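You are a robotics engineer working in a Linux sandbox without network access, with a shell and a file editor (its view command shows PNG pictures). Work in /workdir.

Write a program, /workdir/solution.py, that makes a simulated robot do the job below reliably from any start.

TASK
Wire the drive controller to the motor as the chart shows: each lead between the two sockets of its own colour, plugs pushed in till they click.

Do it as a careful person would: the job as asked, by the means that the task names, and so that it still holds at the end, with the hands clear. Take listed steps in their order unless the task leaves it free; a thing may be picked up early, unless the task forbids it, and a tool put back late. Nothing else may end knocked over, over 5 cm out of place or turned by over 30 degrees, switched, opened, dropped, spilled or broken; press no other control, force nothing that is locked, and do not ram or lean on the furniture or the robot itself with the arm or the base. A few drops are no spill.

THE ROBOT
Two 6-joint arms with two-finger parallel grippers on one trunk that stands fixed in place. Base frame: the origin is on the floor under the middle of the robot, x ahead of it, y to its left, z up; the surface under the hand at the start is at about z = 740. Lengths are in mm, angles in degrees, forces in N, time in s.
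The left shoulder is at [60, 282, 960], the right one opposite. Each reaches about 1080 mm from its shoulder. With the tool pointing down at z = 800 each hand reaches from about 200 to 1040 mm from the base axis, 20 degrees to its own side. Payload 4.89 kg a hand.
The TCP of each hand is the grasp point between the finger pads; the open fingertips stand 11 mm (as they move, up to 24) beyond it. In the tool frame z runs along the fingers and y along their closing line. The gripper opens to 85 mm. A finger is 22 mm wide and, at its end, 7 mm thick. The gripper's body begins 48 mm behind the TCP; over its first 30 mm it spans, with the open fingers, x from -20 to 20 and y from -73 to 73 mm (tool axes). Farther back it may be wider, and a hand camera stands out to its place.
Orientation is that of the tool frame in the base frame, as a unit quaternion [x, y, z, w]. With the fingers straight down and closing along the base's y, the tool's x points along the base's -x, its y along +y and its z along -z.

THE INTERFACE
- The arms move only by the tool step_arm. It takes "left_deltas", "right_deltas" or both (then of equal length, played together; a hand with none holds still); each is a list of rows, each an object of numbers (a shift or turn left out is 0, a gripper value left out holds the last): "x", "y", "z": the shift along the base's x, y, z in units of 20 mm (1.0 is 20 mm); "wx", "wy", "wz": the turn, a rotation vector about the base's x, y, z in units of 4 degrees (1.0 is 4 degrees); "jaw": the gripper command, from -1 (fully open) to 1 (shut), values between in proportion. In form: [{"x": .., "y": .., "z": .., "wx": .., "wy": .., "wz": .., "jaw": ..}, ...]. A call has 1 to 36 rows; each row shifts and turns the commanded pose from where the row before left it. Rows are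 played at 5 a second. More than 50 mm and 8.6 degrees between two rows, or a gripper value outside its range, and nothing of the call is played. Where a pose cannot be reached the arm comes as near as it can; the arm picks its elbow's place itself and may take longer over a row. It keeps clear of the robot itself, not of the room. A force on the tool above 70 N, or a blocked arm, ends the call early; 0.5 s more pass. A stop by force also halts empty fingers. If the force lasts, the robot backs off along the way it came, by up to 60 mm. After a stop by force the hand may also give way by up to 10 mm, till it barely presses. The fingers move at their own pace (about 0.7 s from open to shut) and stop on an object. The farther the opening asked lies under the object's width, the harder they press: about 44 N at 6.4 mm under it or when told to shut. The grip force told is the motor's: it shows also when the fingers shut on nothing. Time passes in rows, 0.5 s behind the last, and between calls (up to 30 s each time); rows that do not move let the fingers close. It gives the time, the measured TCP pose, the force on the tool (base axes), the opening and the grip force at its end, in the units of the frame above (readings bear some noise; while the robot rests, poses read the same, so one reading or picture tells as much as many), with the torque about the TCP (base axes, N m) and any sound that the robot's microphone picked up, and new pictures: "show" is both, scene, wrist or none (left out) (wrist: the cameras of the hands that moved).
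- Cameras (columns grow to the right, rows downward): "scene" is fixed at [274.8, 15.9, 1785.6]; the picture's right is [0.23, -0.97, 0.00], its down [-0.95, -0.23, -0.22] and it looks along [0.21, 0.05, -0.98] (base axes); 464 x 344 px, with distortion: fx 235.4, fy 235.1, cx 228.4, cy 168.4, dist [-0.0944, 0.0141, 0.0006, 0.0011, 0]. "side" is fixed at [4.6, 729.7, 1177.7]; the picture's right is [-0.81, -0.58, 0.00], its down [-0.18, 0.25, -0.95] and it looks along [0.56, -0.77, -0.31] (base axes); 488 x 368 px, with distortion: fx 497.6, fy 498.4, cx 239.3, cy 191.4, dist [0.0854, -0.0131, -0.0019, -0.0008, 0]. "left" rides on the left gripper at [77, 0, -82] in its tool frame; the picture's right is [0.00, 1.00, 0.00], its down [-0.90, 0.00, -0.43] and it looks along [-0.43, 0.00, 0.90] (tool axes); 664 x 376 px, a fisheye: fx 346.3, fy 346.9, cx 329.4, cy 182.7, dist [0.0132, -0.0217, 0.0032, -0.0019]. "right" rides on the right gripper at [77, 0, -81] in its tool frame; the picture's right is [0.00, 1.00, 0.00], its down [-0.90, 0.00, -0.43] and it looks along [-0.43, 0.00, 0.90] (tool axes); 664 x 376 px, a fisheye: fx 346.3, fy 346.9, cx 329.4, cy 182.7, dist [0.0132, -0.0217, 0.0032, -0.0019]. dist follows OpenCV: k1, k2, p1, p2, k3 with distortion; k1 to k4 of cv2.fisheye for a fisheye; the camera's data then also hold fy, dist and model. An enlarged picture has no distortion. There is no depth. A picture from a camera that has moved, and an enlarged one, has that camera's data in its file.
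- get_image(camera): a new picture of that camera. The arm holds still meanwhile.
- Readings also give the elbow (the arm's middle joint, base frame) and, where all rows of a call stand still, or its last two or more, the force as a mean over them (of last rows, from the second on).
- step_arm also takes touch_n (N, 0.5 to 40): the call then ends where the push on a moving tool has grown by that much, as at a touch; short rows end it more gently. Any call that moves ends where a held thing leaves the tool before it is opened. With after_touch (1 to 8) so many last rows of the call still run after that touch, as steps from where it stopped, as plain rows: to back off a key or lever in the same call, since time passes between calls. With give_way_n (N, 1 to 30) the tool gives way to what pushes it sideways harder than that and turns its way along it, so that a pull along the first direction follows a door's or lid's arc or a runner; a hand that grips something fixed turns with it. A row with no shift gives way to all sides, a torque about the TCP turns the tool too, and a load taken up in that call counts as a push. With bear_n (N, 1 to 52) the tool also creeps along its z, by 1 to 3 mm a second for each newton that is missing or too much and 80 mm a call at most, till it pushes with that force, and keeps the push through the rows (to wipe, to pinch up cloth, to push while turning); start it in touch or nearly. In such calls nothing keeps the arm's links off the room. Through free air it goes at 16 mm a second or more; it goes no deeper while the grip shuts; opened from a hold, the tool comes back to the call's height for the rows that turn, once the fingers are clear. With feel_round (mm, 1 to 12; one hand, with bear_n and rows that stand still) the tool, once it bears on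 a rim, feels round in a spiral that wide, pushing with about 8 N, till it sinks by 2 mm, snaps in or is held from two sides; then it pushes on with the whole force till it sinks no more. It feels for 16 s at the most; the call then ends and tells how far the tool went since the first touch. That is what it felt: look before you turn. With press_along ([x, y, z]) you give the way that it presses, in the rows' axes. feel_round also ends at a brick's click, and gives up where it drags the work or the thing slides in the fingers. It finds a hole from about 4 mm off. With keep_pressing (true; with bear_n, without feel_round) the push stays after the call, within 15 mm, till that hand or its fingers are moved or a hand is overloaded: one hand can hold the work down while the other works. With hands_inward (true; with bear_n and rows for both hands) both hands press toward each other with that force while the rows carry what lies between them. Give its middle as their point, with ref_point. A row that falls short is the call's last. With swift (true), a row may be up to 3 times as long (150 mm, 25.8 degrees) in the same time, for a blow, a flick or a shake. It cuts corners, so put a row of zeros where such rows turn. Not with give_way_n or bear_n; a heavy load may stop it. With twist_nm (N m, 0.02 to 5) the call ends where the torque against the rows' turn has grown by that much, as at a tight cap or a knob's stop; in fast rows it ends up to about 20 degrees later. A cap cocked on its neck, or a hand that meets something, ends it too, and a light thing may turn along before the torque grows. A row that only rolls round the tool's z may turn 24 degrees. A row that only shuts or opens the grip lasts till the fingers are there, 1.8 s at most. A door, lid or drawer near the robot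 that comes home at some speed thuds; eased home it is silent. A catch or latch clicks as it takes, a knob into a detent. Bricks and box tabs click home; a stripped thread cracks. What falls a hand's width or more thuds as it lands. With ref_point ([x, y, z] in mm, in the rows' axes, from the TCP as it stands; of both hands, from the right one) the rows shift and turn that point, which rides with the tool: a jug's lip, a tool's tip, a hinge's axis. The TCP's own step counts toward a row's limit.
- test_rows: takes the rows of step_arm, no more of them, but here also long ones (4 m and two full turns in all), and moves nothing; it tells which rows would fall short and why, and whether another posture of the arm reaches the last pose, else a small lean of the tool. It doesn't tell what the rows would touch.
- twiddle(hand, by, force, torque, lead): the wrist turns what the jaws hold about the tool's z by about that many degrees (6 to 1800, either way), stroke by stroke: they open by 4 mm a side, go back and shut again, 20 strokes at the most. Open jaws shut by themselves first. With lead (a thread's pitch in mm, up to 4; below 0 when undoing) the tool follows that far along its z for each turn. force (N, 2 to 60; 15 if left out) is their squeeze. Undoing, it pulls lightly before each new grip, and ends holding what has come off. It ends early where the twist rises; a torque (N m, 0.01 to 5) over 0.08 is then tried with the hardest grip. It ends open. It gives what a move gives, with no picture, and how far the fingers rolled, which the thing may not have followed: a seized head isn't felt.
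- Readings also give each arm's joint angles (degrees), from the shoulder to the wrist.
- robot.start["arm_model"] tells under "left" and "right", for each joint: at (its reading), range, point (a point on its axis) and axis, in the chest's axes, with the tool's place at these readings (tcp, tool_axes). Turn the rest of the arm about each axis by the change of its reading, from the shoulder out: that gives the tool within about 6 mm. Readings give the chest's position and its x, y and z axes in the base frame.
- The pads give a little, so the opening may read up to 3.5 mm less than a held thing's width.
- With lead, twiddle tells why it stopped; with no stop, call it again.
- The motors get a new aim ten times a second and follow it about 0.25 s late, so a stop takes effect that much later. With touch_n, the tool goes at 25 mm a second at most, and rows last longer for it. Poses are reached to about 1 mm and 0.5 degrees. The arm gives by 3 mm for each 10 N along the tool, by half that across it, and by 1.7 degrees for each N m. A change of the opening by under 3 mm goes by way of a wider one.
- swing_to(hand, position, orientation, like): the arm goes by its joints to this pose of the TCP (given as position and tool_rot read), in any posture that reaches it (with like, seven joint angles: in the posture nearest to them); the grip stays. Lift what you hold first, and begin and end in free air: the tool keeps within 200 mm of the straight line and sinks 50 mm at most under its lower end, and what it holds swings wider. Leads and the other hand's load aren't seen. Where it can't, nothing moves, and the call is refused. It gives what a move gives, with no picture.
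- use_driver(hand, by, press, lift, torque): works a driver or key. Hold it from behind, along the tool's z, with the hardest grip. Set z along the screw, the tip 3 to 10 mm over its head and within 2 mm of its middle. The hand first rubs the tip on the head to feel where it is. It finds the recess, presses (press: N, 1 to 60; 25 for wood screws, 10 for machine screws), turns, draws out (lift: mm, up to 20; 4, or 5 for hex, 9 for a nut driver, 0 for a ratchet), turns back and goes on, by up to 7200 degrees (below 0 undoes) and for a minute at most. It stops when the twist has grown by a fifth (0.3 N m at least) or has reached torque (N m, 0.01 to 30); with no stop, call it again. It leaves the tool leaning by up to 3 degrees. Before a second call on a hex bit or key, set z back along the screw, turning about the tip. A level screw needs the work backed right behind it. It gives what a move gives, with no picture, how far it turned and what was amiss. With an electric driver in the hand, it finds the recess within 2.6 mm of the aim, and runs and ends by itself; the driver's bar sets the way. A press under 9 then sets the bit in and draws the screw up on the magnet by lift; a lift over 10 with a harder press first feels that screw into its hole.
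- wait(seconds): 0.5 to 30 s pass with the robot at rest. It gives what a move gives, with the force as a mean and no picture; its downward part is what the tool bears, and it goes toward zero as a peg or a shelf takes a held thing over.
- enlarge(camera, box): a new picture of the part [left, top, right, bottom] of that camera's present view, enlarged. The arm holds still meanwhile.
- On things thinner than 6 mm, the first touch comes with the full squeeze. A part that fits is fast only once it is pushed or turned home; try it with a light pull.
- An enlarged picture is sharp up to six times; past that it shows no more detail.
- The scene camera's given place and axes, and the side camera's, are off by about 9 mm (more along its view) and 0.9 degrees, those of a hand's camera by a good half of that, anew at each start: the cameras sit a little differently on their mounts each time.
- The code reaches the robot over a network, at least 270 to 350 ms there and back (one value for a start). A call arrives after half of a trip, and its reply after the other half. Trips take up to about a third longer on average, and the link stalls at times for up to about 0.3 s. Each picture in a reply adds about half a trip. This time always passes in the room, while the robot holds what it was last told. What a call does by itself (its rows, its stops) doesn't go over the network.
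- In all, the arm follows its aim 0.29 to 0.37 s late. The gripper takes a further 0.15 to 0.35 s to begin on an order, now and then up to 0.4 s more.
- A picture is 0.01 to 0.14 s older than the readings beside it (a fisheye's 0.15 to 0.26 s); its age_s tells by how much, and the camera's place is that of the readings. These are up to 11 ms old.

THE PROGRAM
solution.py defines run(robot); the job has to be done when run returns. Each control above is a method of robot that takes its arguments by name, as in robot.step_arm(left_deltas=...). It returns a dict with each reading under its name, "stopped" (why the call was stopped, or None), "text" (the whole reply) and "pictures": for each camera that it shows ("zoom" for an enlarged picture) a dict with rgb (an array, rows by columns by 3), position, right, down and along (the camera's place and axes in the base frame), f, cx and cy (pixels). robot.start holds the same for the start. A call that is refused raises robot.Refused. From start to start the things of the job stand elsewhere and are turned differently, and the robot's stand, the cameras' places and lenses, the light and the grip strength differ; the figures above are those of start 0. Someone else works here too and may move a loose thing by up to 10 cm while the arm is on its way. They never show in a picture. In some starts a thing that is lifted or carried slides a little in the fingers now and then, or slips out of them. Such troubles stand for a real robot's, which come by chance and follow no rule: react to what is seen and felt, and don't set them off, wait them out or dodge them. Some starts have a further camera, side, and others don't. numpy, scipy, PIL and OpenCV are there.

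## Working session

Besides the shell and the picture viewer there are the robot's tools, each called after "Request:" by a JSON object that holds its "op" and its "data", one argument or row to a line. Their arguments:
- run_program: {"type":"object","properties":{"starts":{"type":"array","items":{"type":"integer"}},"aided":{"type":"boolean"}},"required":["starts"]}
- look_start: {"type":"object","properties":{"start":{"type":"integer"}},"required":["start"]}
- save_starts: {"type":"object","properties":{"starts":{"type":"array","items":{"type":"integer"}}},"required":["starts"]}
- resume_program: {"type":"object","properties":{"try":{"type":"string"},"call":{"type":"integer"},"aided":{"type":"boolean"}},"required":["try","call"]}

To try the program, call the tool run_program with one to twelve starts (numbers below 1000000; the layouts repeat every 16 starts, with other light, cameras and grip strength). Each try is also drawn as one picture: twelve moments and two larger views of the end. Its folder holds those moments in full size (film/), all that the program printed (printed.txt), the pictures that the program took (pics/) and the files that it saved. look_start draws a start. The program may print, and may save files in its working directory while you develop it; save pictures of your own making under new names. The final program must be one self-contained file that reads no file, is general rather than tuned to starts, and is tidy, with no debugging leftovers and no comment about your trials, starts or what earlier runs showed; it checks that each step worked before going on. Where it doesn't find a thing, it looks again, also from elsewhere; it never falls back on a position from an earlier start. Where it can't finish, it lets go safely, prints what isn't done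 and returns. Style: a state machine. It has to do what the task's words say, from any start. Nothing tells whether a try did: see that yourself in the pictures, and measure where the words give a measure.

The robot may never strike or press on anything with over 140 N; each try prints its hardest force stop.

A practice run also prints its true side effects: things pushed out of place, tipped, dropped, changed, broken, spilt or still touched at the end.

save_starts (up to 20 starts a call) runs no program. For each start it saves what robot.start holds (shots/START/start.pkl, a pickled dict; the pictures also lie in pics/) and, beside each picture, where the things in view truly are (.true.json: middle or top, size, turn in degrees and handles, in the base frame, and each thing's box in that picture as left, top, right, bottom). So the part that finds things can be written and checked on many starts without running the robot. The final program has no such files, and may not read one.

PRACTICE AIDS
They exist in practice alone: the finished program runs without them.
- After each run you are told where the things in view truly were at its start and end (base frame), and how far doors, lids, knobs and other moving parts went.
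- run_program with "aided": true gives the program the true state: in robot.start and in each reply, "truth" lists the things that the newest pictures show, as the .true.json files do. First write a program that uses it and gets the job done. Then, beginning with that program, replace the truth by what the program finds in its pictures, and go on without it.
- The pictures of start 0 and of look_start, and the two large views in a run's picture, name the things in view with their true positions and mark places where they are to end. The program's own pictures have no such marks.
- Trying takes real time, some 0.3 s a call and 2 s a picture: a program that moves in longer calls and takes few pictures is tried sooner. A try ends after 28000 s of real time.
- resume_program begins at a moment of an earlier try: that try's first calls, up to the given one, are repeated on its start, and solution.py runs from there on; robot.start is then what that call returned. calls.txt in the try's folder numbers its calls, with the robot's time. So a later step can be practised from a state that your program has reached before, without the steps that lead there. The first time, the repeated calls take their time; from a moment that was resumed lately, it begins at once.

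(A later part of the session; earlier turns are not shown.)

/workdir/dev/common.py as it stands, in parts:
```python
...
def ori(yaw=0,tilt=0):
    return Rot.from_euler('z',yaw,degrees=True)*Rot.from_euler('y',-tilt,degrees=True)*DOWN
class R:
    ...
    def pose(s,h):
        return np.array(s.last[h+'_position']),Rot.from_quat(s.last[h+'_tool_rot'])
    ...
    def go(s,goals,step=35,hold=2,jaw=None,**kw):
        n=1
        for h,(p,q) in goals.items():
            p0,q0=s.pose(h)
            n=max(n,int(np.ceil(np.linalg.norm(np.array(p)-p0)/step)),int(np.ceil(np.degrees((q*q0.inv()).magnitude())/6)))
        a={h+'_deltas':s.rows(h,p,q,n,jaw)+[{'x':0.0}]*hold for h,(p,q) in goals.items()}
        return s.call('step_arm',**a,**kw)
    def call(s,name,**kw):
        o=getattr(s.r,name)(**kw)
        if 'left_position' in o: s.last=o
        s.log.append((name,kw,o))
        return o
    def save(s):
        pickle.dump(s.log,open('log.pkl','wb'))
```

View /workdir/runs/003_start1/pics/001_left.png

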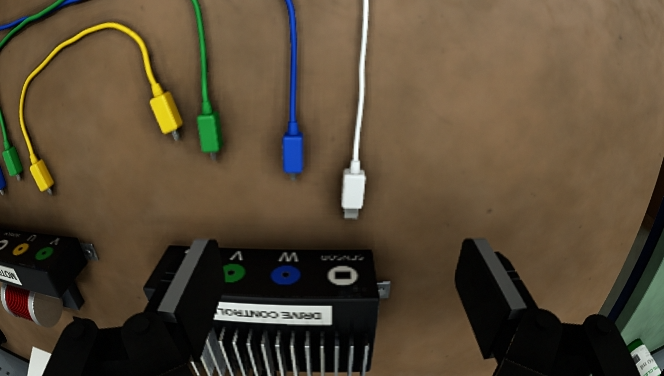

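View /workdir/runs/003_start1/pics/002_left.png

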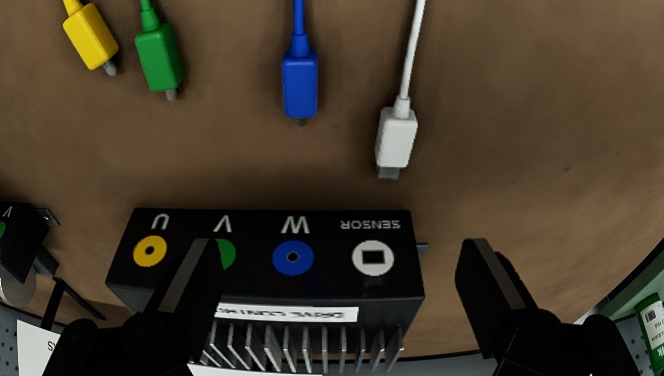

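View /workdir/runs/003_start1/pics/003_zoom.png

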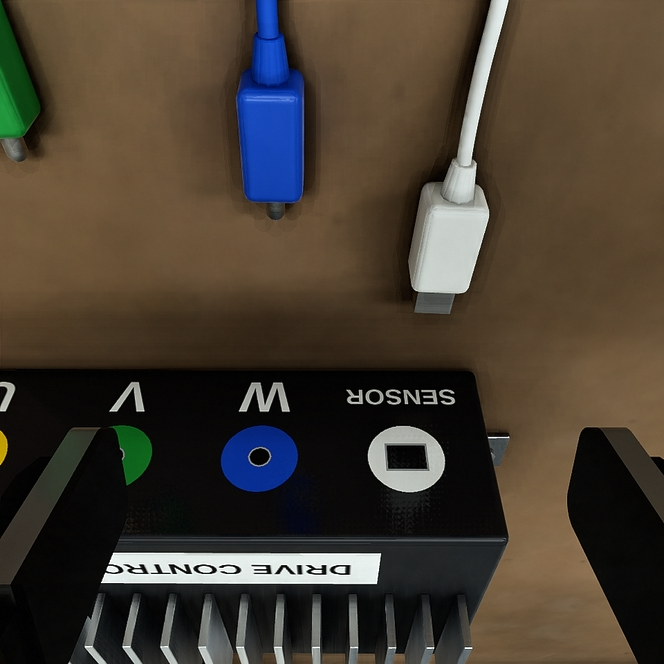

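View /workdir/runs/003_start1/pics/004_zoom.png

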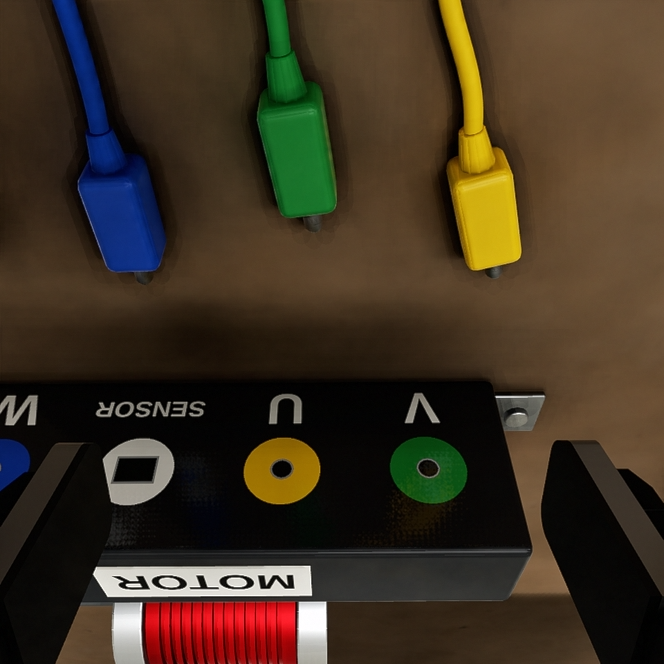

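View /workdir/runs/003_start1/pics/005_left.png

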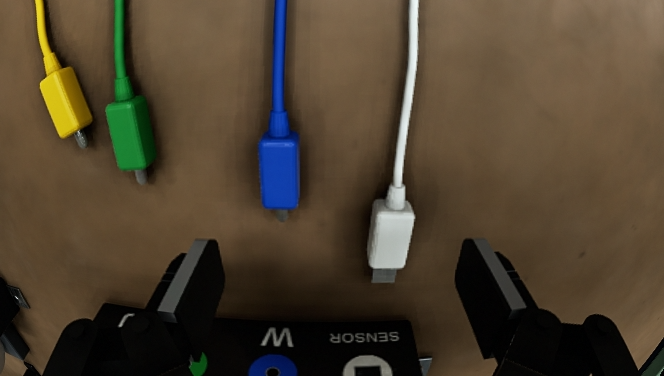

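View /workdir/runs/003_start1/pics/007_zoom.png

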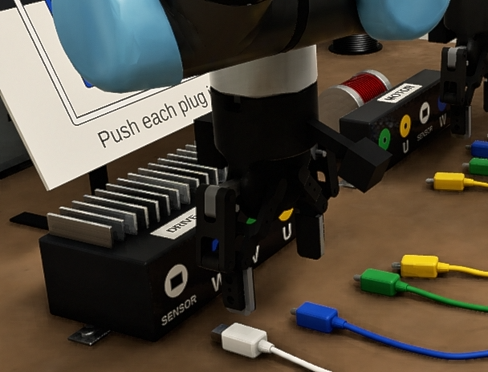

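```bash
cd /workdir; cat > dev/cam.py <<'EOF'
import numpy as np, cv2, json, pickle
class Cam:
    def __init__(s,p):
        s.rgb=p.get('rgb'); s.pos=np.array(p['position'],float)
        M=np.array([p['right'],p['down'],p['along']],float).T
        U,_,V=np.linalg.svd(M); s.R=U@V
        s.K=np.array([[p['f'],0,p['cx']],[0,p.get('fy',p['f']),p['cy']],[0,0,1.]])
        s.model=p.get('model','pin'); s.dist=np.array(p.get('dist',[0,0,0,0,0]),float)
    def project(s,P):
        q=(np.asarray(P,float).reshape(-1,3)-s.pos)@s.R
        if s.model=='fisheye':
            r=np.hypot(q[:,0],q[:,1])+1e-12; t=np.arctan2(r,q[:,2]); k=s.dist
            td=t*(1+k[0]*t**2+k[1]*t**4+k[2]*t**6+k[3]*t**8)
            xy=q[:,:2]*(td/r)[:,None]
        else:
            x,y=q[:,0]/q[:,2],q[:,1]/q[:,2]; k1,k2,p1,p2,k3=s.dist; r2=x*x+y*y
            g=1+k1*r2+k2*r2**2+k3*r2**3
            xy=np.c_[x*g+2*p1*x*y+p2*(r2+2*x*x),y*g+p1*(r2+2*y*y)+2*p2*x*y]
        return (xy*[s.K[0,0],s.K[1,1]]+s.K[:2,2]).reshape(np.shape(P)[:-1]+(2,))
    def rays(s,uv):
        u=np.asarray(uv,float).reshape(-1,1,2)
        if s.model=='fisheye': n=cv2.fisheye.undistortPoints(u,s.K,s.dist)
        else: n=cv2.undistortPoints(u,s.K,s.dist)
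        d=np.c_[n.reshape(-1,2),np.ones(len(u))]@s.R.T
        return (d/np.linalg.norm(d,axis=1)[:,None]).reshape(np.shape(uv)[:-1]+(3,))
    def on_z(s,uv,z):
        d=s.rays(uv); return s.pos+d*((z-s.pos[2])/d[...,2])[...,None]
def load(path):
    p=json.load(open(path+'.json')); p['rgb']=cv2.imread(path+'.png')[:,:,::-1].copy(); return Cam(p)
def tri(cams,uvs):
    A=np.zeros((3,3)); b=np.zeros(3)
    for c,uv in zip(cams,uvs):
        d=c.rays(uv); M=np.eye(3)-np.outer(d,d); A+=M; b+=M@c.pos
    P=np.linalg.solve(A,b)
    return P,[np.round(c.project(P)-uv,1) for c,uv in zip(cams,uvs)]
EOF
cd dev; python3 -c "
from cam import *
np.set_printoptions(suppress=True,precision=1)
d='../runs/003_start1/pics/'
a,b,z,c=[load(d+n) for n in ['001_left','002_left','003_zoom','005_left']]
print(tri([a,b,z,c],[(286,274),(293,257),(259,456.5),(272,373)]))
print(tri([a,b,z],[(343,275),(373,257),(406.5,457)]))
P=tri([a,b,z],[(343,275),(373,257),(406.5,457)])[0]
print('dist',np.linalg.norm(P-z.pos), 'disc',77/620.8*((P-z.pos)@z.R[:,2]))
# blue plug top corners
for uv in [(245,95),(300,95),(247,200),(302,200)]: print(z.on_z(uv,756))
print('pin',z.on_z((276,219),749))
for uv in [(422,205),(487,205),(413,290),(468,290)]: print(z.on_z(uv,756))
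print('pin',z.on_z((415,313),751),z.on_z((450,313),751))
print('foot',z.on_z((470,370),740),z.on_z((200,370),740))
print(tri([a,b,z],[(379,298),(424,297),(508,538)]))
"
```

```text
(array([659.9, 110.5, 780.2]), [array([-1. , -0.1]), array([0.1, 0.3]), array([ 0.5, -0.1]), array([ 1.3, -0.1])])
(array([662.5, 160.2, 778.5]), [array([-0.9,  0.3]), array([0.9, 0.1]), array([ 0.7, -0.8])])
dist 216.9062725240683 disc 26.070751260494028
[545.9 113.9 756. ]
[545.9 126.6 756. ]
[574.7 111.8 756. ]
[574.7 126.3 756. ]
pin [585.9 118.4 749. ]
[576.2 158.  756. ]
[576.2 175.3 756. ]
[606.8 158.7 756. ]
[606.8 175.2 756. ]
pin [621.4 161.3 751. ] [621.4 172.6 751. ]
foot [663.  187.8 740. ] [663.1  84.4 740. ]
(array([664.1, 188.9, 806.5]), [array([-0.7,  0.3]), array([ 1. , -0.2]), array([ 0.1, -0.3])])
```

```bash
cd /workdir; cat dev/common.py > solution.py; cat >> solution.py <<'EOF'
def view(target,yaw,tilt,roll,dist):
    q=Rot.from_euler('z',yaw,degrees=True)*Rot.from_euler('x',roll,degrees=True)*ori(0,tilt)
    look=q.apply([-0.43,0,0.90]); cam=np.array(target)-look*dist
    return cam-q.apply([77,0,-82]),q
def run(robot):
    r=R(robot)
    o=r.go({'left':([540,150,930],ori(0,0)),'right':([540,-220,930],ori(0,0))})
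    for h,t in (('left',[660,85,780]),('right',[680,-230,780])):
        for yaw,tilt,roll,dist in [(0,15,0,220),(35,15,0,220),(-35,15,0,220),(0,35,0,220),(0,0,0,200),(0,15,20,220),(0,15,-20,220),(0,25,0,300),(25,35,0,180),(-25,35,0,180)]:
            o=r.go({h:view(t,yaw,tilt,roll,dist)},hold=3,show='wrist')
            print(h,o[h+'_position'],o['stopped'])
        o=r.call('enlarge',camera=h,box=[400,100,520,220]); print({k:(v if k!='rgb' else v.shape) for k,v in o['pictures']['zoom'].items()})
        o=r.go({h:([540,250 if h=='left' else -320,930],ori(0,0))},jaw=1.0,hold=6,show='wrist')
        o=r.call('enlarge',camera=h,box=[270,200,390,320])
    r.save()
EOF
```

```text
(no output)
```

Request:
{"op": "run_program", "data": {
  "starts": [1],
  "aided": true
}}

```text
start 1: the program ran to its end; ended at 71 s after 27 calls; force stops 0; side effects: none; picture: runs/004_start1/film.png
truly, at the start (base frame, mm): yellow lead middle [478.0, -107.0, 743.0]; yellow plug middle [525.0, 7.0, 748.0], turned -73.0 degrees; yellow plug middle [581.0, -175.0, 748.0], turned -73.0 degrees; green lead middle [443.0, -100.0, 744.0]; green plug middle [544.0, 45.0, 748.0], turned -88.0 degrees; green plug middle [563.0, -226.0, 748.0], turned -82.0 degrees; blue lead middle [440.0, -85.0, 744.0]; blue plug middle [563.0, 114.0, 748.0], turned -92.0 degrees; blue plug middle [582.0, -276.0, 748.0], turned -88.0 degrees; white lead middle [417.0, -72.0, 742.0]; white plug middle [598.0, 163.0, 748.0], turned -93.0 degrees; white plug middle [571.0, -326.0, 748.0], turned -93.0 degrees
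truly, at the end (base frame, mm): yellow lead middle [478.0, -107.0, 743.0]; yellow plug middle [525.0, 7.0, 748.0], turned -73.0 degrees; yellow plug middle [581.0, -175.0, 748.0], turned -73.0 degrees; green lead middle [443.0, -100.0, 744.0]; green plug middle [544.0, 45.0, 748.0], turned -88.0 degrees; green plug middle [563.0, -226.0, 748.0], turned -82.0 degrees; blue lead middle [440.0, -85.0, 744.0]; blue plug middle [563.0, 114.0, 748.0], turned -92.0 degrees; blue plug middle [582.0, -276.0, 748.0], turned -88.0 degrees; white lead middle [417.0, -72.0, 742.0]; white plug middle [598.0, 163.0, 748.0], turned -93.0 degrees; white plug middle [571.0, -326.0, 748.0], turned -93.0 degrees
left [613.9, 86.8, 889.7] None
left [621.0, 58.1, 887.4] None
left [621.0, 112.9, 887.0] None
left [578.8, 84.7, 864.9] None
left [650.6, 84.1, 877.4] None
left [613.8, 47.9, 881.7] None
left [611.7, 121.4, 880.6] None
left [535.1, 86.0, 929.1] None
left [617.2, 66.4, 845.4] None
left [618.4, 104.0, 845.3] None
{'position': array([518.5, 150.3, 868.3]), 'right': array([4.174e-01, 9.088e-01, 9.000e-04]), 'down': array([ 0.448 , -0.2067,  0.8698]), 'along': array([ 0.7906, -0.3626, -0.4934]), 'f': 1584.5, 'cx': -327.9, 'cy': 451.5, 'age_s': 0.174, 'rgb': (664, 664, 3)}
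right [633.3, -229.2, 888.2] None
right [643.4, -256.5, 887.7] None
right [641.3, -202.7, 888.5] None
right [598.8, -229.4, 864.4] None
right [672.3, -230.6, 877.3] None
right [631.8, -267.7, 881.7] None
right [631.8, -192.4, 880.7] None
right [553.7, -229.8, 927.8] None
right [638.7, -249.3, 844.1] None
right [638.5, -211.5, 847.6] None
{'position': array([ 539. , -166.2,  869.6]), 'right': array([0.4198, 0.9076, 0.0033]), 'down': array([ 0.4448, -0.2089,  0.871 ]), 'along': array([ 0.7912, -0.3641, -0.4914]), 'f': 1584.5, 'cx': -327.9, 'cy': 451.5, 'age_s': 0.233, 'rgb': (664, 664, 3)}
```

```bash
cd /workdir; ls runs; cat > dev/mont.py <<'EOF'
import sys,glob
from PIL import Image, ImageDraw
def mont(files,cols,out,scale=1.0,rot=False):
    ims=[Image.open(f).convert('RGB') for f in files]
    if rot: ims=[i.rotate(180) for i in ims]
    ims=[i.resize((int(i.width*scale),int(i.height*scale)),Image.LANCZOS) for i in ims]
    w=max(i.width for i in ims); h=max(i.height for i in ims)
    W=Image.new('RGB',(w*cols,h*((len(ims)+cols-1)//cols)))
    for k,(i,f) in enumerate(zip(ims,files)):
        ImageDraw.Draw(i).text((3,3),f.replace('/pics','').replace('runs/','')[-28:-4],fill=(255,0,255))
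        W.paste(i,((k%cols)*w,(k//cols)*h))
    W.save(out)
if __name__=='__main__':
    mont(sys.argv[4:],int(sys.argv[2]),sys.argv[1],float(sys.argv[3]))
EOF
python3 dev/mont.py /tmp/m.png 4 0.6 $(ls runs/004*/pics/0*.png | grep -v 000_)
```

```text
002_start1
003_start1
004_start1
```

View /tmp/m.png

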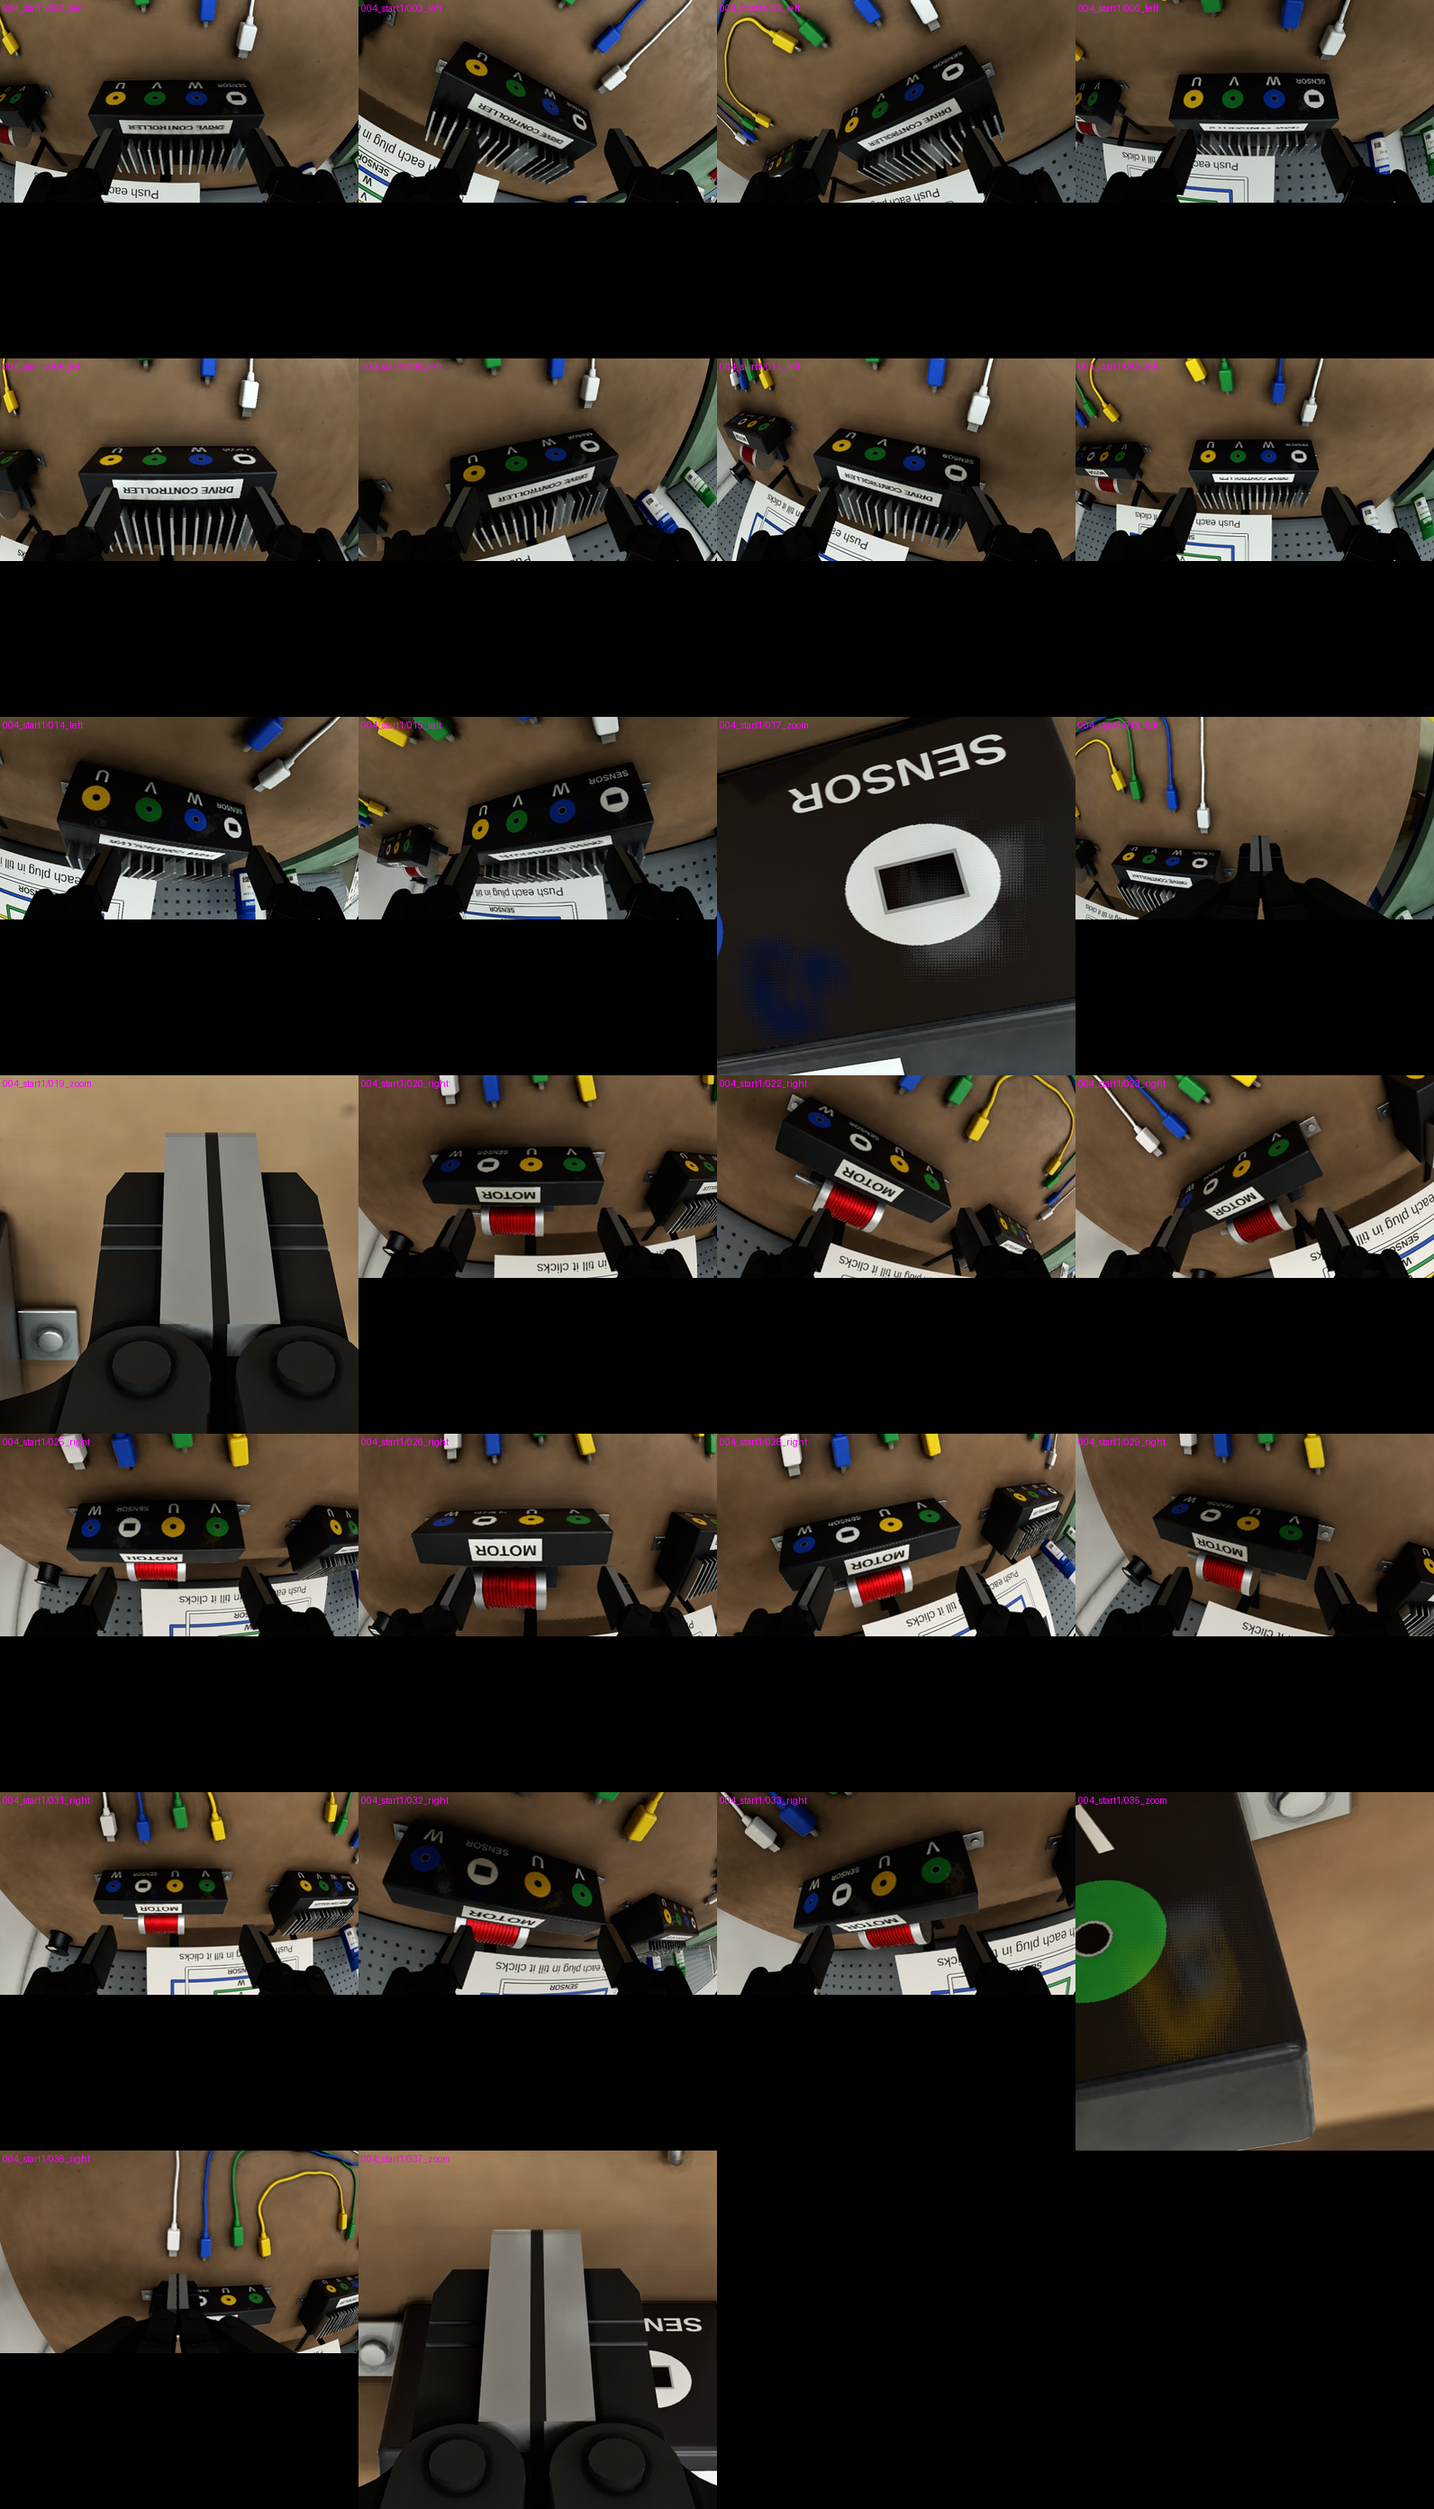

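```bash
cd /workdir/dev; cat > ba.py <<'EOF'
from cam import *
from scipy.optimize import least_squares
from scipy.spatial.transform import Rotation as Rot
from scipy import ndimage as ndi
np.set_printoptions(suppress=True,precision=2,linewidth=160)
def disc(cam,P,yaw,R=13):
    u=np.array([-np.sin(yaw),np.cos(yaw),0]); v=np.array([0,0,1.])
    img=cam.rgb.max(axis=2).astype(np.float32)
    c=np.array(P,float)
    g=np.arange(-30,30.1,0.5)
    pts=c+g[None,:,None]*u+g[:,None,None]*v
    uv=cam.project(pts).astype(np.float32)
    pat=cv2.remap(img,uv[...,0],uv[...,1],cv2.INTER_LINEAR)
    k=np.arange(-16,16.1,.5); rr=np.hypot(*np.meshgrid(k,k))
    T=((rr<13)&(rr>4)).astype(np.float32)
    m=cv2.matchTemplate(pat,T,cv2.TM_CCOEFF_NORMED); i,j=np.unravel_index(m.argmax(),m.shape)
    c=c+(j-28)*.5*u+(i-28)*.5*v
    for it in range(2):
        a=np.linspace(0,2*np.pi,90,endpoint=False); r=np.arange(9,17.01,.1)
        dirs=np.cos(a)[:,None]*u+np.sin(a)[:,None]*v
        uv=cam.project(c+dirs[:,None,:]*r[None,:,None]).astype(np.float32)
        pr=cv2.remap(img,uv[...,0],uv[...,1],cv2.INTER_LINEAR)
        hi=pr[:,:12].mean(1,keepdims=True); lo=pr[:,-12:].mean(1,keepdims=True)
        e=9-.05+.1*np.clip((pr-lo)/(hi-lo+1e-6),0,1).sum(1)
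        A=np.c_[np.cos(a),np.sin(a),np.ones(90)]
        w=np.ones(90)
        for _ in range(5):
            x=np.linalg.lstsq(A*w[:,None],e*w,rcond=None)[0]; res=e-A@x; w=1/np.sqrt(1+(res/.2)**2)
        c=c+x[0]*u+x[1]*v
    return cam.project(c),m.max(),x[2],res.std()
if __name__=='__main__':
  log=pickle.load(open('../runs/004_start1/log.pkl','rb'))
  for h,P0,yaw in (('left',[[662,10,780],[662,60,780],[662,110,780],[662,160,780]],0),('right',[[675,-307,780],[675,-257,780],[675,-207,780],[675,-157,780]],0.0)):
    cams=[Cam(o['pictures'][h]) for n,k,o in log if h in o.get('pictures',{})][:10]
    outs=[o for n,k,o in log if h in o.get('pictures',{})][:10]
    P0=np.array(P0,float)
    for it in range(2):
        obs=[[disc(c,P,yaw) for P in P0] for c in cams]
        UV=np.array([[o[0] for o in r] for r in obs]); 
        def res(x,idx=range(10)):
            out=[]
            for i in idx:
                c=cams[i]; p,R,K=c.pos,c.R,c.K.copy()
                c.pos=p+R@x[:3]; c.R=R@Rot.from_rotvec(x[3:6]/100).as_matrix(); c.K[0,0]*=1+x[18]/100*F; c.K[1,1]*=1+x[18]/100*F
                out.append(c.project(x[6:18].reshape(4,3))-UV[i]); c.pos,c.R,c.K=p,R,K
            return np.ravel(out)
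        F=0
        s=least_squares(res,np.r_[np.zeros(6),P0.ravel(),0],loss='soft_l1',f_scale=.3)
        P0=s.x[6:18].reshape(4,3); d=P0[3]-P0[0]; yaw=np.arctan2(-d[0],d[1])
    print(h,s.x[:6],np.degrees(yaw)); print(P0, np.linalg.norm(np.diff(P0,axis=0),axis=1)); print(res(s.x).reshape(10,8)); print(np.array([[o[1:] for o in r] for r in obs]).reshape(10,12))
    F=1; s2=least_squares(res,s.x,loss='soft_l1',f_scale=.3); print('with f',s2.x,res(s2.x).std(),res(s.x).std()); F=0
    for idx in ([0,1,2,3,4],[1,2,5,6,7],[7,8,9,4],[0,3,5,6,8,9]):
        s2=least_squares(res,s.x,args=(idx,)); print(idx,s2.x[:9])
    for c,o in list(zip(cams,outs))[:3]:
        q=Rot.from_quat(o[h+'_tool_rot']); print(q.inv().apply(c.pos-o[h+'_position']), (q.inv().as_matrix()@c.R).round(4).ravel().tolist())
EOF
python3 ba.py
```

```text
left [-2.94  2.18 -0.41 -0.46 -0.48  0.62] -0.16636927005421434
[[664.6    5.85 780.23]
 [664.73  55.74 780.52]
 [664.91 105.62 780.74]
 [665.03 155.5  781.  ]] [49.9  49.88 49.87]
[[-0.19  0.06 -0.14  0.15 -0.03  0.12  0.    0.03]
 [-0.2  -0.17 -0.13 -0.16 -0.14 -0.1  -0.15 -0.21]
 [ 0.07 -0.07  0.02 -0.01 -0.01  0.01  0.01 -0.02]
 [ 0.25  0.1   0.26  0.09  0.11  0.1  -0.01  0.13]
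 [-0.03  0.08 -0.08  0.05 -0.05  0.01  0.07  0.02]
 [-0.03 -0.23 -0.01 -0.08 -0.08 -0.18  0.02 -0.11]
 [ 0.21  0.01  0.09 -0.03  0.08 -0.    0.04  0.07]
 [ 0.    0.01  0.04  0.04 -0.    0.01 -0.03  0.03]
 [ 0.12  0.06  0.15 -0.04  0.1   0.05  0.06  0.04]
 [-0.17  0.06 -0.08  0.03 -0.01 -0.01 -0.06 -0.05]]
[[ 0.95 13.07  0.13  0.94 13.07  0.16  0.94 13.16  0.17  0.81 13.22  0.18]
 [ 0.94 13.42  0.15  0.93 13.39  0.13  0.92 13.34  0.08  0.78 13.56  0.22]
 [ 0.93 12.78  0.1   0.93 12.7   0.11  0.94 12.85  0.1   0.84 13.01  0.14]
 [ 0.96 13.09  0.09  0.95 13.04  0.1   0.94 13.1   0.1   0.82 13.23  0.12]
 [ 0.93 13.2   0.16  0.93 13.17  0.26  0.92 13.25  0.19  0.78 13.43  0.25]
 [ 0.96 13.1   0.12  0.94 13.11  0.16  0.94 13.14  0.12  0.81 13.23  0.18]
 [ 0.94 13.09  0.17  0.94 13.08  0.12  0.94 13.16  0.14  0.81 13.26  0.14]
 [ 0.94 13.04  0.18  0.93 12.99  0.2   0.92 13.05  0.15  0.82 13.14  0.17]
 [ 0.96 13.15  0.06  0.94 13.17  0.08  0.94 13.25  0.08  0.81 13.39  0.14]
 [ 0.95 12.86  0.09  0.95 12.84  0.09  0.95 12.87  0.07  0.84 13.    0.07]]
with f [ -2.93   2.19  -0.45  -0.46  -0.48   0.63 664.62   6.11 780.2  664.72  55.84 780.52 664.9  105.55 780.75 665.06 155.26 780.99   0.35] 0.10069185632119146 0.10124438046749924
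[0, 1, 2, 3, 4] [ -2.78   2.16  -1.07  -0.35  -0.53   1.04 664.2    5.63 779.78]
[1, 2, 5, 6, 7] [ -2.9    1.93  -0.74  -0.54  -0.5    1.52 663.87   5.79 780.06]
[7, 8, 9, 4] [ -2.92   2.32  -0.49  -0.49  -0.49   0.51 664.82   5.79 780.38]
[0, 3, 5, 6, 8, 9] [ -3.1    2.2   -0.79  -0.52  -0.45   0.62 664.81   5.54 780.25]
[ 77.05   0.4  -81.71] [0.0011, -0.9026, -0.4305, 1.0, 0.0004, 0.0017, -0.0014, -0.4305, 0.9026]
[ 76.84   0.53 -81.77] [0.0002, -0.9014, -0.4329, 1.0, -0.0004, 0.0012, -0.0012, -0.4329, 0.9014]
[ 77.29   0.26 -81.92] [0.0006, -0.9025, -0.4306, 1.0, -0.0003, 0.0019, -0.0019, -0.4306, 0.9025]
right [ 12.04   1.23 -51.87   0.73  -4.23  -7.33] 5.926791690971593
[[ 681.01 -305.19  775.5 ]
 [ 665.33 -237.53  778.92]
 [ 701.47 -189.33  741.04]
 [ 661.86 -120.77  763.19]] [69.54 71.16 82.22]
[[ 17.03  -5.1    0.01   1.64  -9.89   3.48  -7.93 -19.54]
 [ -0.21   0.33   9.72  -2.23   8.92  11.85  -2.42 -13.05]
 [  1.88   0.96  -0.36  -1.77  18.22 -27.11  -6.59   0.  ]
 [ -0.94  -0.14  -0.88  -0.24 -13.38 -19.04  10.61   8.9 ]
 [  4.13 -20.03  26.75 -18.09   0.1    0.1    6.2    5.  ]
 [  5.1   -7.9   -0.82   1.7   34.39   0.21 -14.09 -16.68]
 [ -3.62  -4.68   1.09   1.25 -10.69   8.45   6.45   0.19]
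 [ -2.41   3.16   2.87   0.44  -7.12   0.28   0.08 -13.76]
 [-11.88  -0.08  -5.94  -0.02  30.66  -6.73   0.08   0.09]
 [ 11.67   0.55   0.05   0.24 -11.3   -3.72   0.04   1.58]]
[[ 0.24 13.91  1.57  0.79 14.62  0.32  0.18 12.95  1.49  0.38 13.5   1.2 ]
 [ 0.23 12.99  1.64  0.16 13.26  1.55  0.13 13.04  1.48  0.46 13.12  1.69]
 [ 0.23 12.73  1.32  0.23 11.83  1.54  0.16 12.1   1.43  0.34 12.76  1.1 ]
 [ 0.71 13.89  0.26  0.85 14.29  0.19  0.15 13.05  1.49  0.39 12.29  1.06]
 [ 0.2  13.59  1.45  0.17 12.47  1.27  0.3  12.88  1.46  0.37 12.69  1.29]
 [ 0.23 12.97  1.73  0.65 14.56  0.32  0.36 14.03  2.52  0.4  13.11  1.32]
 [ 0.23 13.12  1.56  0.76 14.81  0.3   0.58 15.46  0.21  0.32 12.94  1.44]
 [ 0.65 13.75  0.3   0.89 14.    0.26  0.22 12.31  2.04  0.4  12.58  1.36]
 [ 0.68 13.93  0.21  0.46 14.34  0.23  0.55 14.08  1.19  0.45 13.54  1.03]
 [ 0.58 14.59  0.38  0.74 14.9   0.22  0.55 15.74  0.17  0.36 13.24  1.45]]
with f [   9.72    2.45  -50.69    0.78   -3.22    3.73  676.25 -294.26  771.37  666.55 -234.86  779.3   701.64 -195.15  749.76  672.37 -132.52  772.37   14.76] 10.142381912194125 10.27496521644014
[0, 1, 2, 3, 4] [   4.34  -14.36  -51.58   -1.66   -2.26  -22.99  695.25 -311.99  771.44]
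[1, 2, 5, 6, 7] [  50.26   26.58 -131.07   10.84  -12.58  -34.73  700.63 -329.22  786.55]
[7, 8, 9, 4] [   9.37   -7.76  -52.51    1.16   -1.17   10.48  670.67 -299.19  755.26]
[0, 3, 5, 6, 8, 9] [   4.42   17.12 -110.44    6.51   -1.65    2.15  671.18 -324.26  770.04]
[ 76.88  -0.63 -81.06] [-0.0012, -0.9028, -0.4301, 1.0, -0.0014, 0.0001, -0.0007, -0.4301, 0.9028]
[ 77.45  -0.23 -80.96] [0.0002, -0.902, -0.4317, 1.0, 0.0003, -0.0003, 0.0004, -0.4317, 0.902]
[ 76.5   -0.57 -80.78] [-0.0, -0.902, -0.4317, 1.0, -0.0009, 0.0018, -0.002, -0.4317, 0.902]
```

```bash
cd /workdir; cat dev/common.py > solution.py; cat >> solution.py <<'EOF'
def show(o,h,tag):
    print(tag,'t',o['time'],o[h+'_position'],o[h+'_tool_rot'],'F',o[h+'_ft_force'],o.get(h+'_mean force'),'w',o[h+'_gripper_width'],o[h+'_grip_force'],'stop',o['stopped'],{k:v for k,v in o.items() if 'sound' in k or 'hear' in k})
def run(robot):
    r=R(robot); h='left'
    o=r.go({'left':([540,150,930],ori(0,0)),'right':([540,-220,930],ori(0,0))})
    for (x,y,yaw),S in (((563,114,-2),(664.9,105.6,780.7)),((598,163,-3),(665.0,155.5,781.0))):
        o=r.go({h:([x-5,y,830],ori(yaw,0))},jaw=0.15,hold=3,show='wrist'); show(o,h,'above')
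        o=r.call('enlarge',camera=h,box=[250,100,410,260])
        o=r.go({h:([x-5,y,766],ori(yaw,0))},step=10,touch_n=8); show(o,h,'down')
        o=r.call('step_arm',left_deltas=[{'jaw':1.0}],show='wrist'); show(o,h,'grip')
        o=r.call('enlarge',camera=h,box=[260,160,400,300])
        o=r.go({h:([S[0]-55,S[1],S[2]+18],ori(0,0))},step=10,show='wrist'); show(o,h,'front')
        o=r.call('enlarge',camera=h,box=[260,160,400,300])
        side=(np.array([S[0]-70,-130,800]),ori(90,35))
        o=r.go({'right':side},show='wrist'); show(o,'right','side')
        c=o['pictures']['right']; d=np.array([S[0]-35,S[1],S[2]])-c['position']; d=np.array([d@c['right'],d@c['down'],d@c['along']]); t=np.arccos(d[2]/np.linalg.norm(d)); uv=d[:2]/np.hypot(*d[:2])*t*c['f']+[c['cx'],c['cy']]
        box=[int(uv[0]-55),int(uv[1]-55),int(uv[0]+55),int(uv[1]+55)]
        o=r.call('enlarge',camera='right',box=box)
        o=r.go({h:([S[0]-36,S[1],S[2]+18],ori(0,0))},step=10); show(o,h,'near')
        for k in range(16):
            o=r.call('step_arm',left_deltas=[{'x':0.1},{'x':0},{'x':0}]); show(o,h,'push%d'%k)
            if k==0: print(o['text'])
            if 'click' in o['text']: print(o['text'])
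            if o[h+'_ft_force'][0]<-30 or o[h+'_ft_force'][0]>30: break
        o=r.call('enlarge',camera='right',box=box)
        o=r.call('enlarge',camera=h,box=[260,160,400,300])
        o=r.call('step_arm',left_deltas=[{'x':-0.15},{'x':0},{'x':0}]); show(o,h,'back')
        o=r.call('step_arm',left_deltas=[{'jaw':0.3}]); show(o,h,'open')
        p,q=r.pose(h)
        o=r.go({h:(p+[-5,0,70],q)},step=15,show='wrist'); show(o,h,'up')
        o=r.call('enlarge',camera='right',box=box)
    r.save()
EOF
```

```text
(no output)
```

Request:
{"op": "run_program", "data": {
  "starts": [1],
  "aided": true
}}

```text
start 1: the program crashed; ended at 67 s after 42 calls; force stops 0; side effects: dw white lead a is still touched; picture: runs/005_start1/film.png
truly, at the start (base frame, mm): yellow lead middle [478.0, -107.0, 743.0]; yellow plug middle [525.0, 7.0, 748.0], turned -73.0 degrees; yellow plug middle [581.0, -175.0, 748.0], turned -73.0 degrees; green lead middle [443.0, -100.0, 744.0]; green plug middle [544.0, 45.0, 748.0], turned -88.0 degrees; green plug middle [563.0, -226.0, 748.0], turned -82.0 degrees; blue lead middle [440.0, -85.0, 744.0]; blue plug middle [563.0, 114.0, 748.0], turned -92.0 degrees; blue plug middle [582.0, -276.0, 748.0], turned -88.0 degrees; white lead middle [417.0, -72.0, 742.0]; white plug middle [598.0, 163.0, 748.0], turned -93.0 degrees; white plug middle [571.0, -326.0, 748.0], turned -93.0 degrees
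truly, at the end (base frame, mm): yellow lead middle [478.0, -107.0, 743.0]; yellow plug middle [525.0, 7.0, 748.0], turned -73.0 degrees; yellow plug middle [581.0, -175.0, 748.0], turned -73.0 degrees; green lead middle [443.0, -100.0, 744.0]; green plug middle [544.0, 45.0, 748.0], turned -88.0 degrees; green plug middle [563.0, -226.0, 748.0], turned -82.0 degrees; blue lead middle [474.0, -89.0, 749.0]; blue plug middle [649.0, 105.0, 780.0], turned -90.0 degrees; blue plug middle [582.0, -276.0, 748.0], turned -88.0 degrees; white lead middle [421.0, -75.0, 746.0]; white plug middle [613.0, 155.0, 778.0], turned -90.0 degrees; white plug middle [571.0, -326.0, 748.0], turned -93.0 degrees
15.2, 3.4, 2.1] [-15.11, 3.62, 2.37] w 15.7 20.9 stop None {}
push10 t 38.7 [644.3, 104.9, 797.4] [-0.002, 1.0, 0.003, -0.007] F [-17.3, 2.1, 1.2] [-17.48, 2.6, 1.56] w 15.7 21.2 stop None {}
push11 t 40.3 [644.9, 104.8, 797.3] [-0.002, 1.0, 0.003, -0.011] F [-20.5, 1.9, 1.5] [-20.37, 2.91, 2.12] w 15.7 20.1 stop None {}
push12 t 41.8 [647.9, 104.7, 796.7] [-0.002, 1.0, 0.003, -0.011] F [-19.7, 2.0, 0.6] [-20.11, 2.8, 0.96] w 15.7 20.7 stop None {}
push13 t 43.3 [649.7, 104.8, 796.9] [-0.002, 1.0, 0.003, -0.011] F [-21.6, 3.2, 0.2] [-20.82, 3.67, 0.84] w 15.7 20.7 stop None {}
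push14 t 44.9 [651.8, 104.9, 796.8] [-0.001, 1.0, 0.002, -0.01] F [-21.1, 2.1, 0.6] [-20.67, 2.19, 0.07] w 15.7 21.0 stop None {}
push15 t 46.4 [653.1, 105.0, 796.6] [-0.001, 1.0, 0.002, -0.01] F [-21.3, 2.3, 0.6] [-21.71, 3.2, 0.47] w 15.7 20.2 stop None {}
back t 48.8 [653.0, 105.0, 796.6] [-0.001, 1.0, 0.001, -0.008] F [-13.4, 0.0, -0.8] [-13.5, 1.18, -1.32] w 15.7 20.9 stop None {}
open t 50.8 [653.0, 105.0, 796.6] [-0.001, 1.0, 0.001, -0.009] F [-0.6, 1.2, -0.2] [-0.18, -0.08, -0.39] w 30.1 0.1 stop None {}
up t 53.2 [651.3, 104.9, 868.4] [-0.001, 1.0, -0.001, 0.0] F [-0.1, -0.5, -0.4] [0.09, 0.05, 0.53] w 30.1 0.1 stop None {}
above t 55.9 [594.6, 164.0, 830.6] [0.029, 1.0, 0.001, 0.002] F [0.6, 0.0, 0.1] [-0.14, 0.26, 0.02] w 35.8 0.2 stop None {}
down t 60.4 [593.7, 162.5, 767.2] [0.025, 1.0, 0.001, 0.001] F [0.2, 0.7, 0.6] [0.15, -0.1, 0.17] w 35.8 0.1 stop None {}
grip t 62.0 [593.7, 162.5, 767.3] [0.025, 1.0, 0.001, 0.001] F [-0.2, -0.8, 0.1] [0.13, 0.24, 0.08] w 18.1 20.9 stop None {}
front t 64.7 [608.8, 154.7, 797.1] [-0.001, 1.0, -0.002, -0.004] F [-1.1, -0.1, -0.3] [-0.02, -0.02, 0.06] w 18.1 20.7 stop None {}
side t 66.9 [594.9, -129.6, 799.1] [0.675, -0.674, -0.214, -0.21] F [-0.2, -0.3, 0.6] [-0.47, 0.25, -0.3] w 85.4 0.1 stop None {}
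Traceback (most recent call last):
  File "solution.py", line 49, in run
    o=r.call('enlarge',camera='right',box=box)
  File "solution.py", line 26, in call
    o=getattr(s.r,name)(**kw)
Refused: 380 is not a number from 0 to 376
```

```bash
cd /workdir; grep -v '^\(left\|right\|chest\)' runs/005*/printed.txt;  python3 dev/mont.py /tmp/m.png 4 0.6 $(ls runs/005*/pics/0*zoom.png)
```

```text
above t 4.6 [557.9, 115.4, 832.2] [0.016, 1.0, 0.002, 0.0] F [0.2, 0.8, 0.1] [0.25, -0.31, -0.1] w 36.2 0.0 stop None {}
down t 9.2 [558.0, 114.5, 765.3] [0.016, 1.0, -0.003, -0.001] F [-1.1, 0.1, 0.0] [0.05, 0.11, 0.06] w 36.2 0.0 stop None {}
grip t 10.9 [558.0, 114.5, 765.3] [0.021, 1.0, -0.003, -0.001] F [-0.4, 0.0, -0.2] [0.18, -0.01, -0.05] w 15.7 20.4 stop None {}
front t 14.3 [609.7, 105.6, 799.0] [-0.002, 1.0, 0.001, 0.0] F [0.6, 0.5, -0.4] [-0.09, 0.16, -0.18] w 15.7 20.3 stop None {}
side t 19.4 [596.7, -129.2, 801.2] [-0.674, 0.674, 0.213, 0.215] F [-0.4, -0.3, -0.2] [0.54, 0.16, -0.28] w 85.4 0.1 stop None {}
near t 21.8 [628.2, 104.9, 798.6] [-0.002, 1.0, 0.001, 0.0] F [-0.2, 0.1, 0.4] [0.32, 0.28, -0.17] w 15.7 20.9 stop None {}
push0 t 23.3 [630.1, 104.7, 799.4] [-0.002, 1.0, 0.001, 0.0] F [-0.7, 0.1, 0.6] [-0.04, 0.14, -0.47] w 15.7 20.8 stop None {}
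time: 23.3
push1 t 24.8 [632.9, 104.1, 799.2] [-0.002, 1.0, 0.001, 0.0] F [-0.3, -0.4, -0.2] [0.07, -0.12, -0.13] w 15.7 21.2 stop None {}
push2 t 26.3 [634.7, 104.8, 799.0] [-0.002, 1.0, 0.001, 0.0] F [-0.5, 0.2, -0.1] [-0.2, -0.12, -0.39] w 15.7 21.3 stop None {}
push3 t 27.9 [635.7, 104.7, 798.5] [-0.002, 1.0, 0.002, -0.002] F [-2.8, 1.7, -0.9] [-2.97, 0.71, -0.6] w 15.7 20.9 stop None {}
push4 t 29.5 [636.7, 104.5, 798.5] [-0.003, 1.0, 0.002, -0.002] F [-4.2, 1.4, 1.1] [-5.13, 1.56, 1.09] w 15.7 20.6 stop None {}
push5 t 31.1 [638.3, 104.6, 798.4] [-0.003, 1.0, 0.003, -0.003] F [-7.8, 1.2, 1.3] [-7.54, 2.11, 1.43] w 15.7 21.3 stop None {}
push6 t 32.6 [639.1, 104.5, 798.4] [-0.003, 1.0, 0.003, -0.003] F [-11.2, 2.3, 2.0] [-10.49, 3.22, 2.02] w 15.7 21.0 stop None {}
push7 t 34.1 [641.8, 104.8, 798.6] [-0.002, 1.0, 0.002, -0.003] F [-8.7, -0.1, 1.2] [-9.17, 0.78, 0.65] w 15.7 20.6 stop None {}
push8 t 35.7 [643.5, 104.9, 798.4] [-0.002, 1.0, 0.002, -0.003] F [-11.8, 1.2, 2.0] [-11.11, 1.17, 1.13] w 15.7 20.8 stop None {'heard': 'snap'}
push9 t 37.2 [643.5, 104.8, 798.5] [-0.002, 1.0, 0.003, -0.004] F [-15.2, 3.4, 2.1] [-15.11, 3.62, 2.37] w 15.7 20.9 stop None {}
push10 t 38.7 [644.3, 104.9, 797.4] [-0.002, 1.0, 0.003, -0.007] F [-17.3, 2.1, 1.2] [-17.48, 2.6, 1.56] w 15.7 21.2 stop None {}
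push11 t 40.3 [644.9, 104.8, 797.3] [-0.002, 1.0, 0.003, -0.011] F [-20.5, 1.9, 1.5] [-20.37, 2.91, 2.12] w 15.7 20.1 stop None {}
push12 t 41.8 [647.9, 104.7, 796.7] [-0.002, 1.0, 0.003, -0.011] F [-19.7, 2.0, 0.6] [-20.11, 2.8, 0.96] w 15.7 20.7 stop None {}
push13 t 43.3 [649.7, 104.8, 796.9] [-0.002, 1.0, 0.003, -0.011] F [-21.6, 3.2, 0.2] [-20.82, 3.67, 0.84] w 15.7 20.7 stop None {}
push14 t 44.9 [651.8, 104.9, 796.8] [-0.001, 1.0, 0.002, -0.01] F [-21.1, 2.1, 0.6] [-20.67, 2.19, 0.07] w 15.7 21.0 stop None {}
push15 t 46.4 [653.1, 105.0, 796.6] [-0.001, 1.0, 0.002, -0.01] F [-21.3, 2.3, 0.6] [-21.71, 3.2, 0.47] w 15.7 20.2 stop None {}
back t 48.8 [653.0, 105.0, 796.6] [-0.001, 1.0, 0.001, -0.008] F [-13.4, 0.0, -0.8] [-13.5, 1.18, -1.32] w 15.7 20.9 stop None {}
open t 50.8 [653.0, 105.0, 796.6] [-0.001, 1.0, 0.001, -0.009] F [-0.6, 1.2, -0.2] [-0.18, -0.08, -0.39] w 30.1 0.1 stop None {}
up t 53.2 [651.3, 104.9, 868.4] [-0.001, 1.0, -0.001, 0.0] F [-0.1, -0.5, -0.4] [0.09, 0.05, 0.53] w 30.1 0.1 stop None {}
above t 55.9 [594.6, 164.0, 830.6] [0.029, 1.0, 0.001, 0.002] F [0.6, 0.0, 0.1] [-0.14, 0.26, 0.02] w 35.8 0.2 stop None {}
down t 60.4 [593.7, 162.5, 767.2] [0.025, 1.0, 0.001, 0.001] F [0.2, 0.7, 0.6] [0.15, -0.1, 0.17] w 35.8 0.1 stop None {}
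grip t 62.0 [593.7, 162.5, 767.3] [0.025, 1.0, 0.001, 0.001] F [-0.2, -0.8, 0.1] [0.13, 0.24, 0.08] w 18.1 20.9 stop None {}
front t 64.7 [608.8, 154.7, 797.1] [-0.001, 1.0, -0.002, -0.004] F [-1.1, -0.1, -0.3] [-0.02, -0.02, 0.06] w 18.1 20.7 stop None {}
side t 66.9 [594.9, -129.6, 799.1] [0.675, -0.674, -0.214, -0.21] F [-0.2, -0.3, 0.6] [-0.47, 0.25, -0.3] w 85.4 0.1 stop None {}
Traceback (most recent call last):
  File "solution.py", line 49, in run
    o=r.call('enlarge',camera='right',box=box)
  File "solution.py", line 26, in call
    o=getattr(s.r,name)(**kw)
Refused: 380 is not a number from 0 to 376
```

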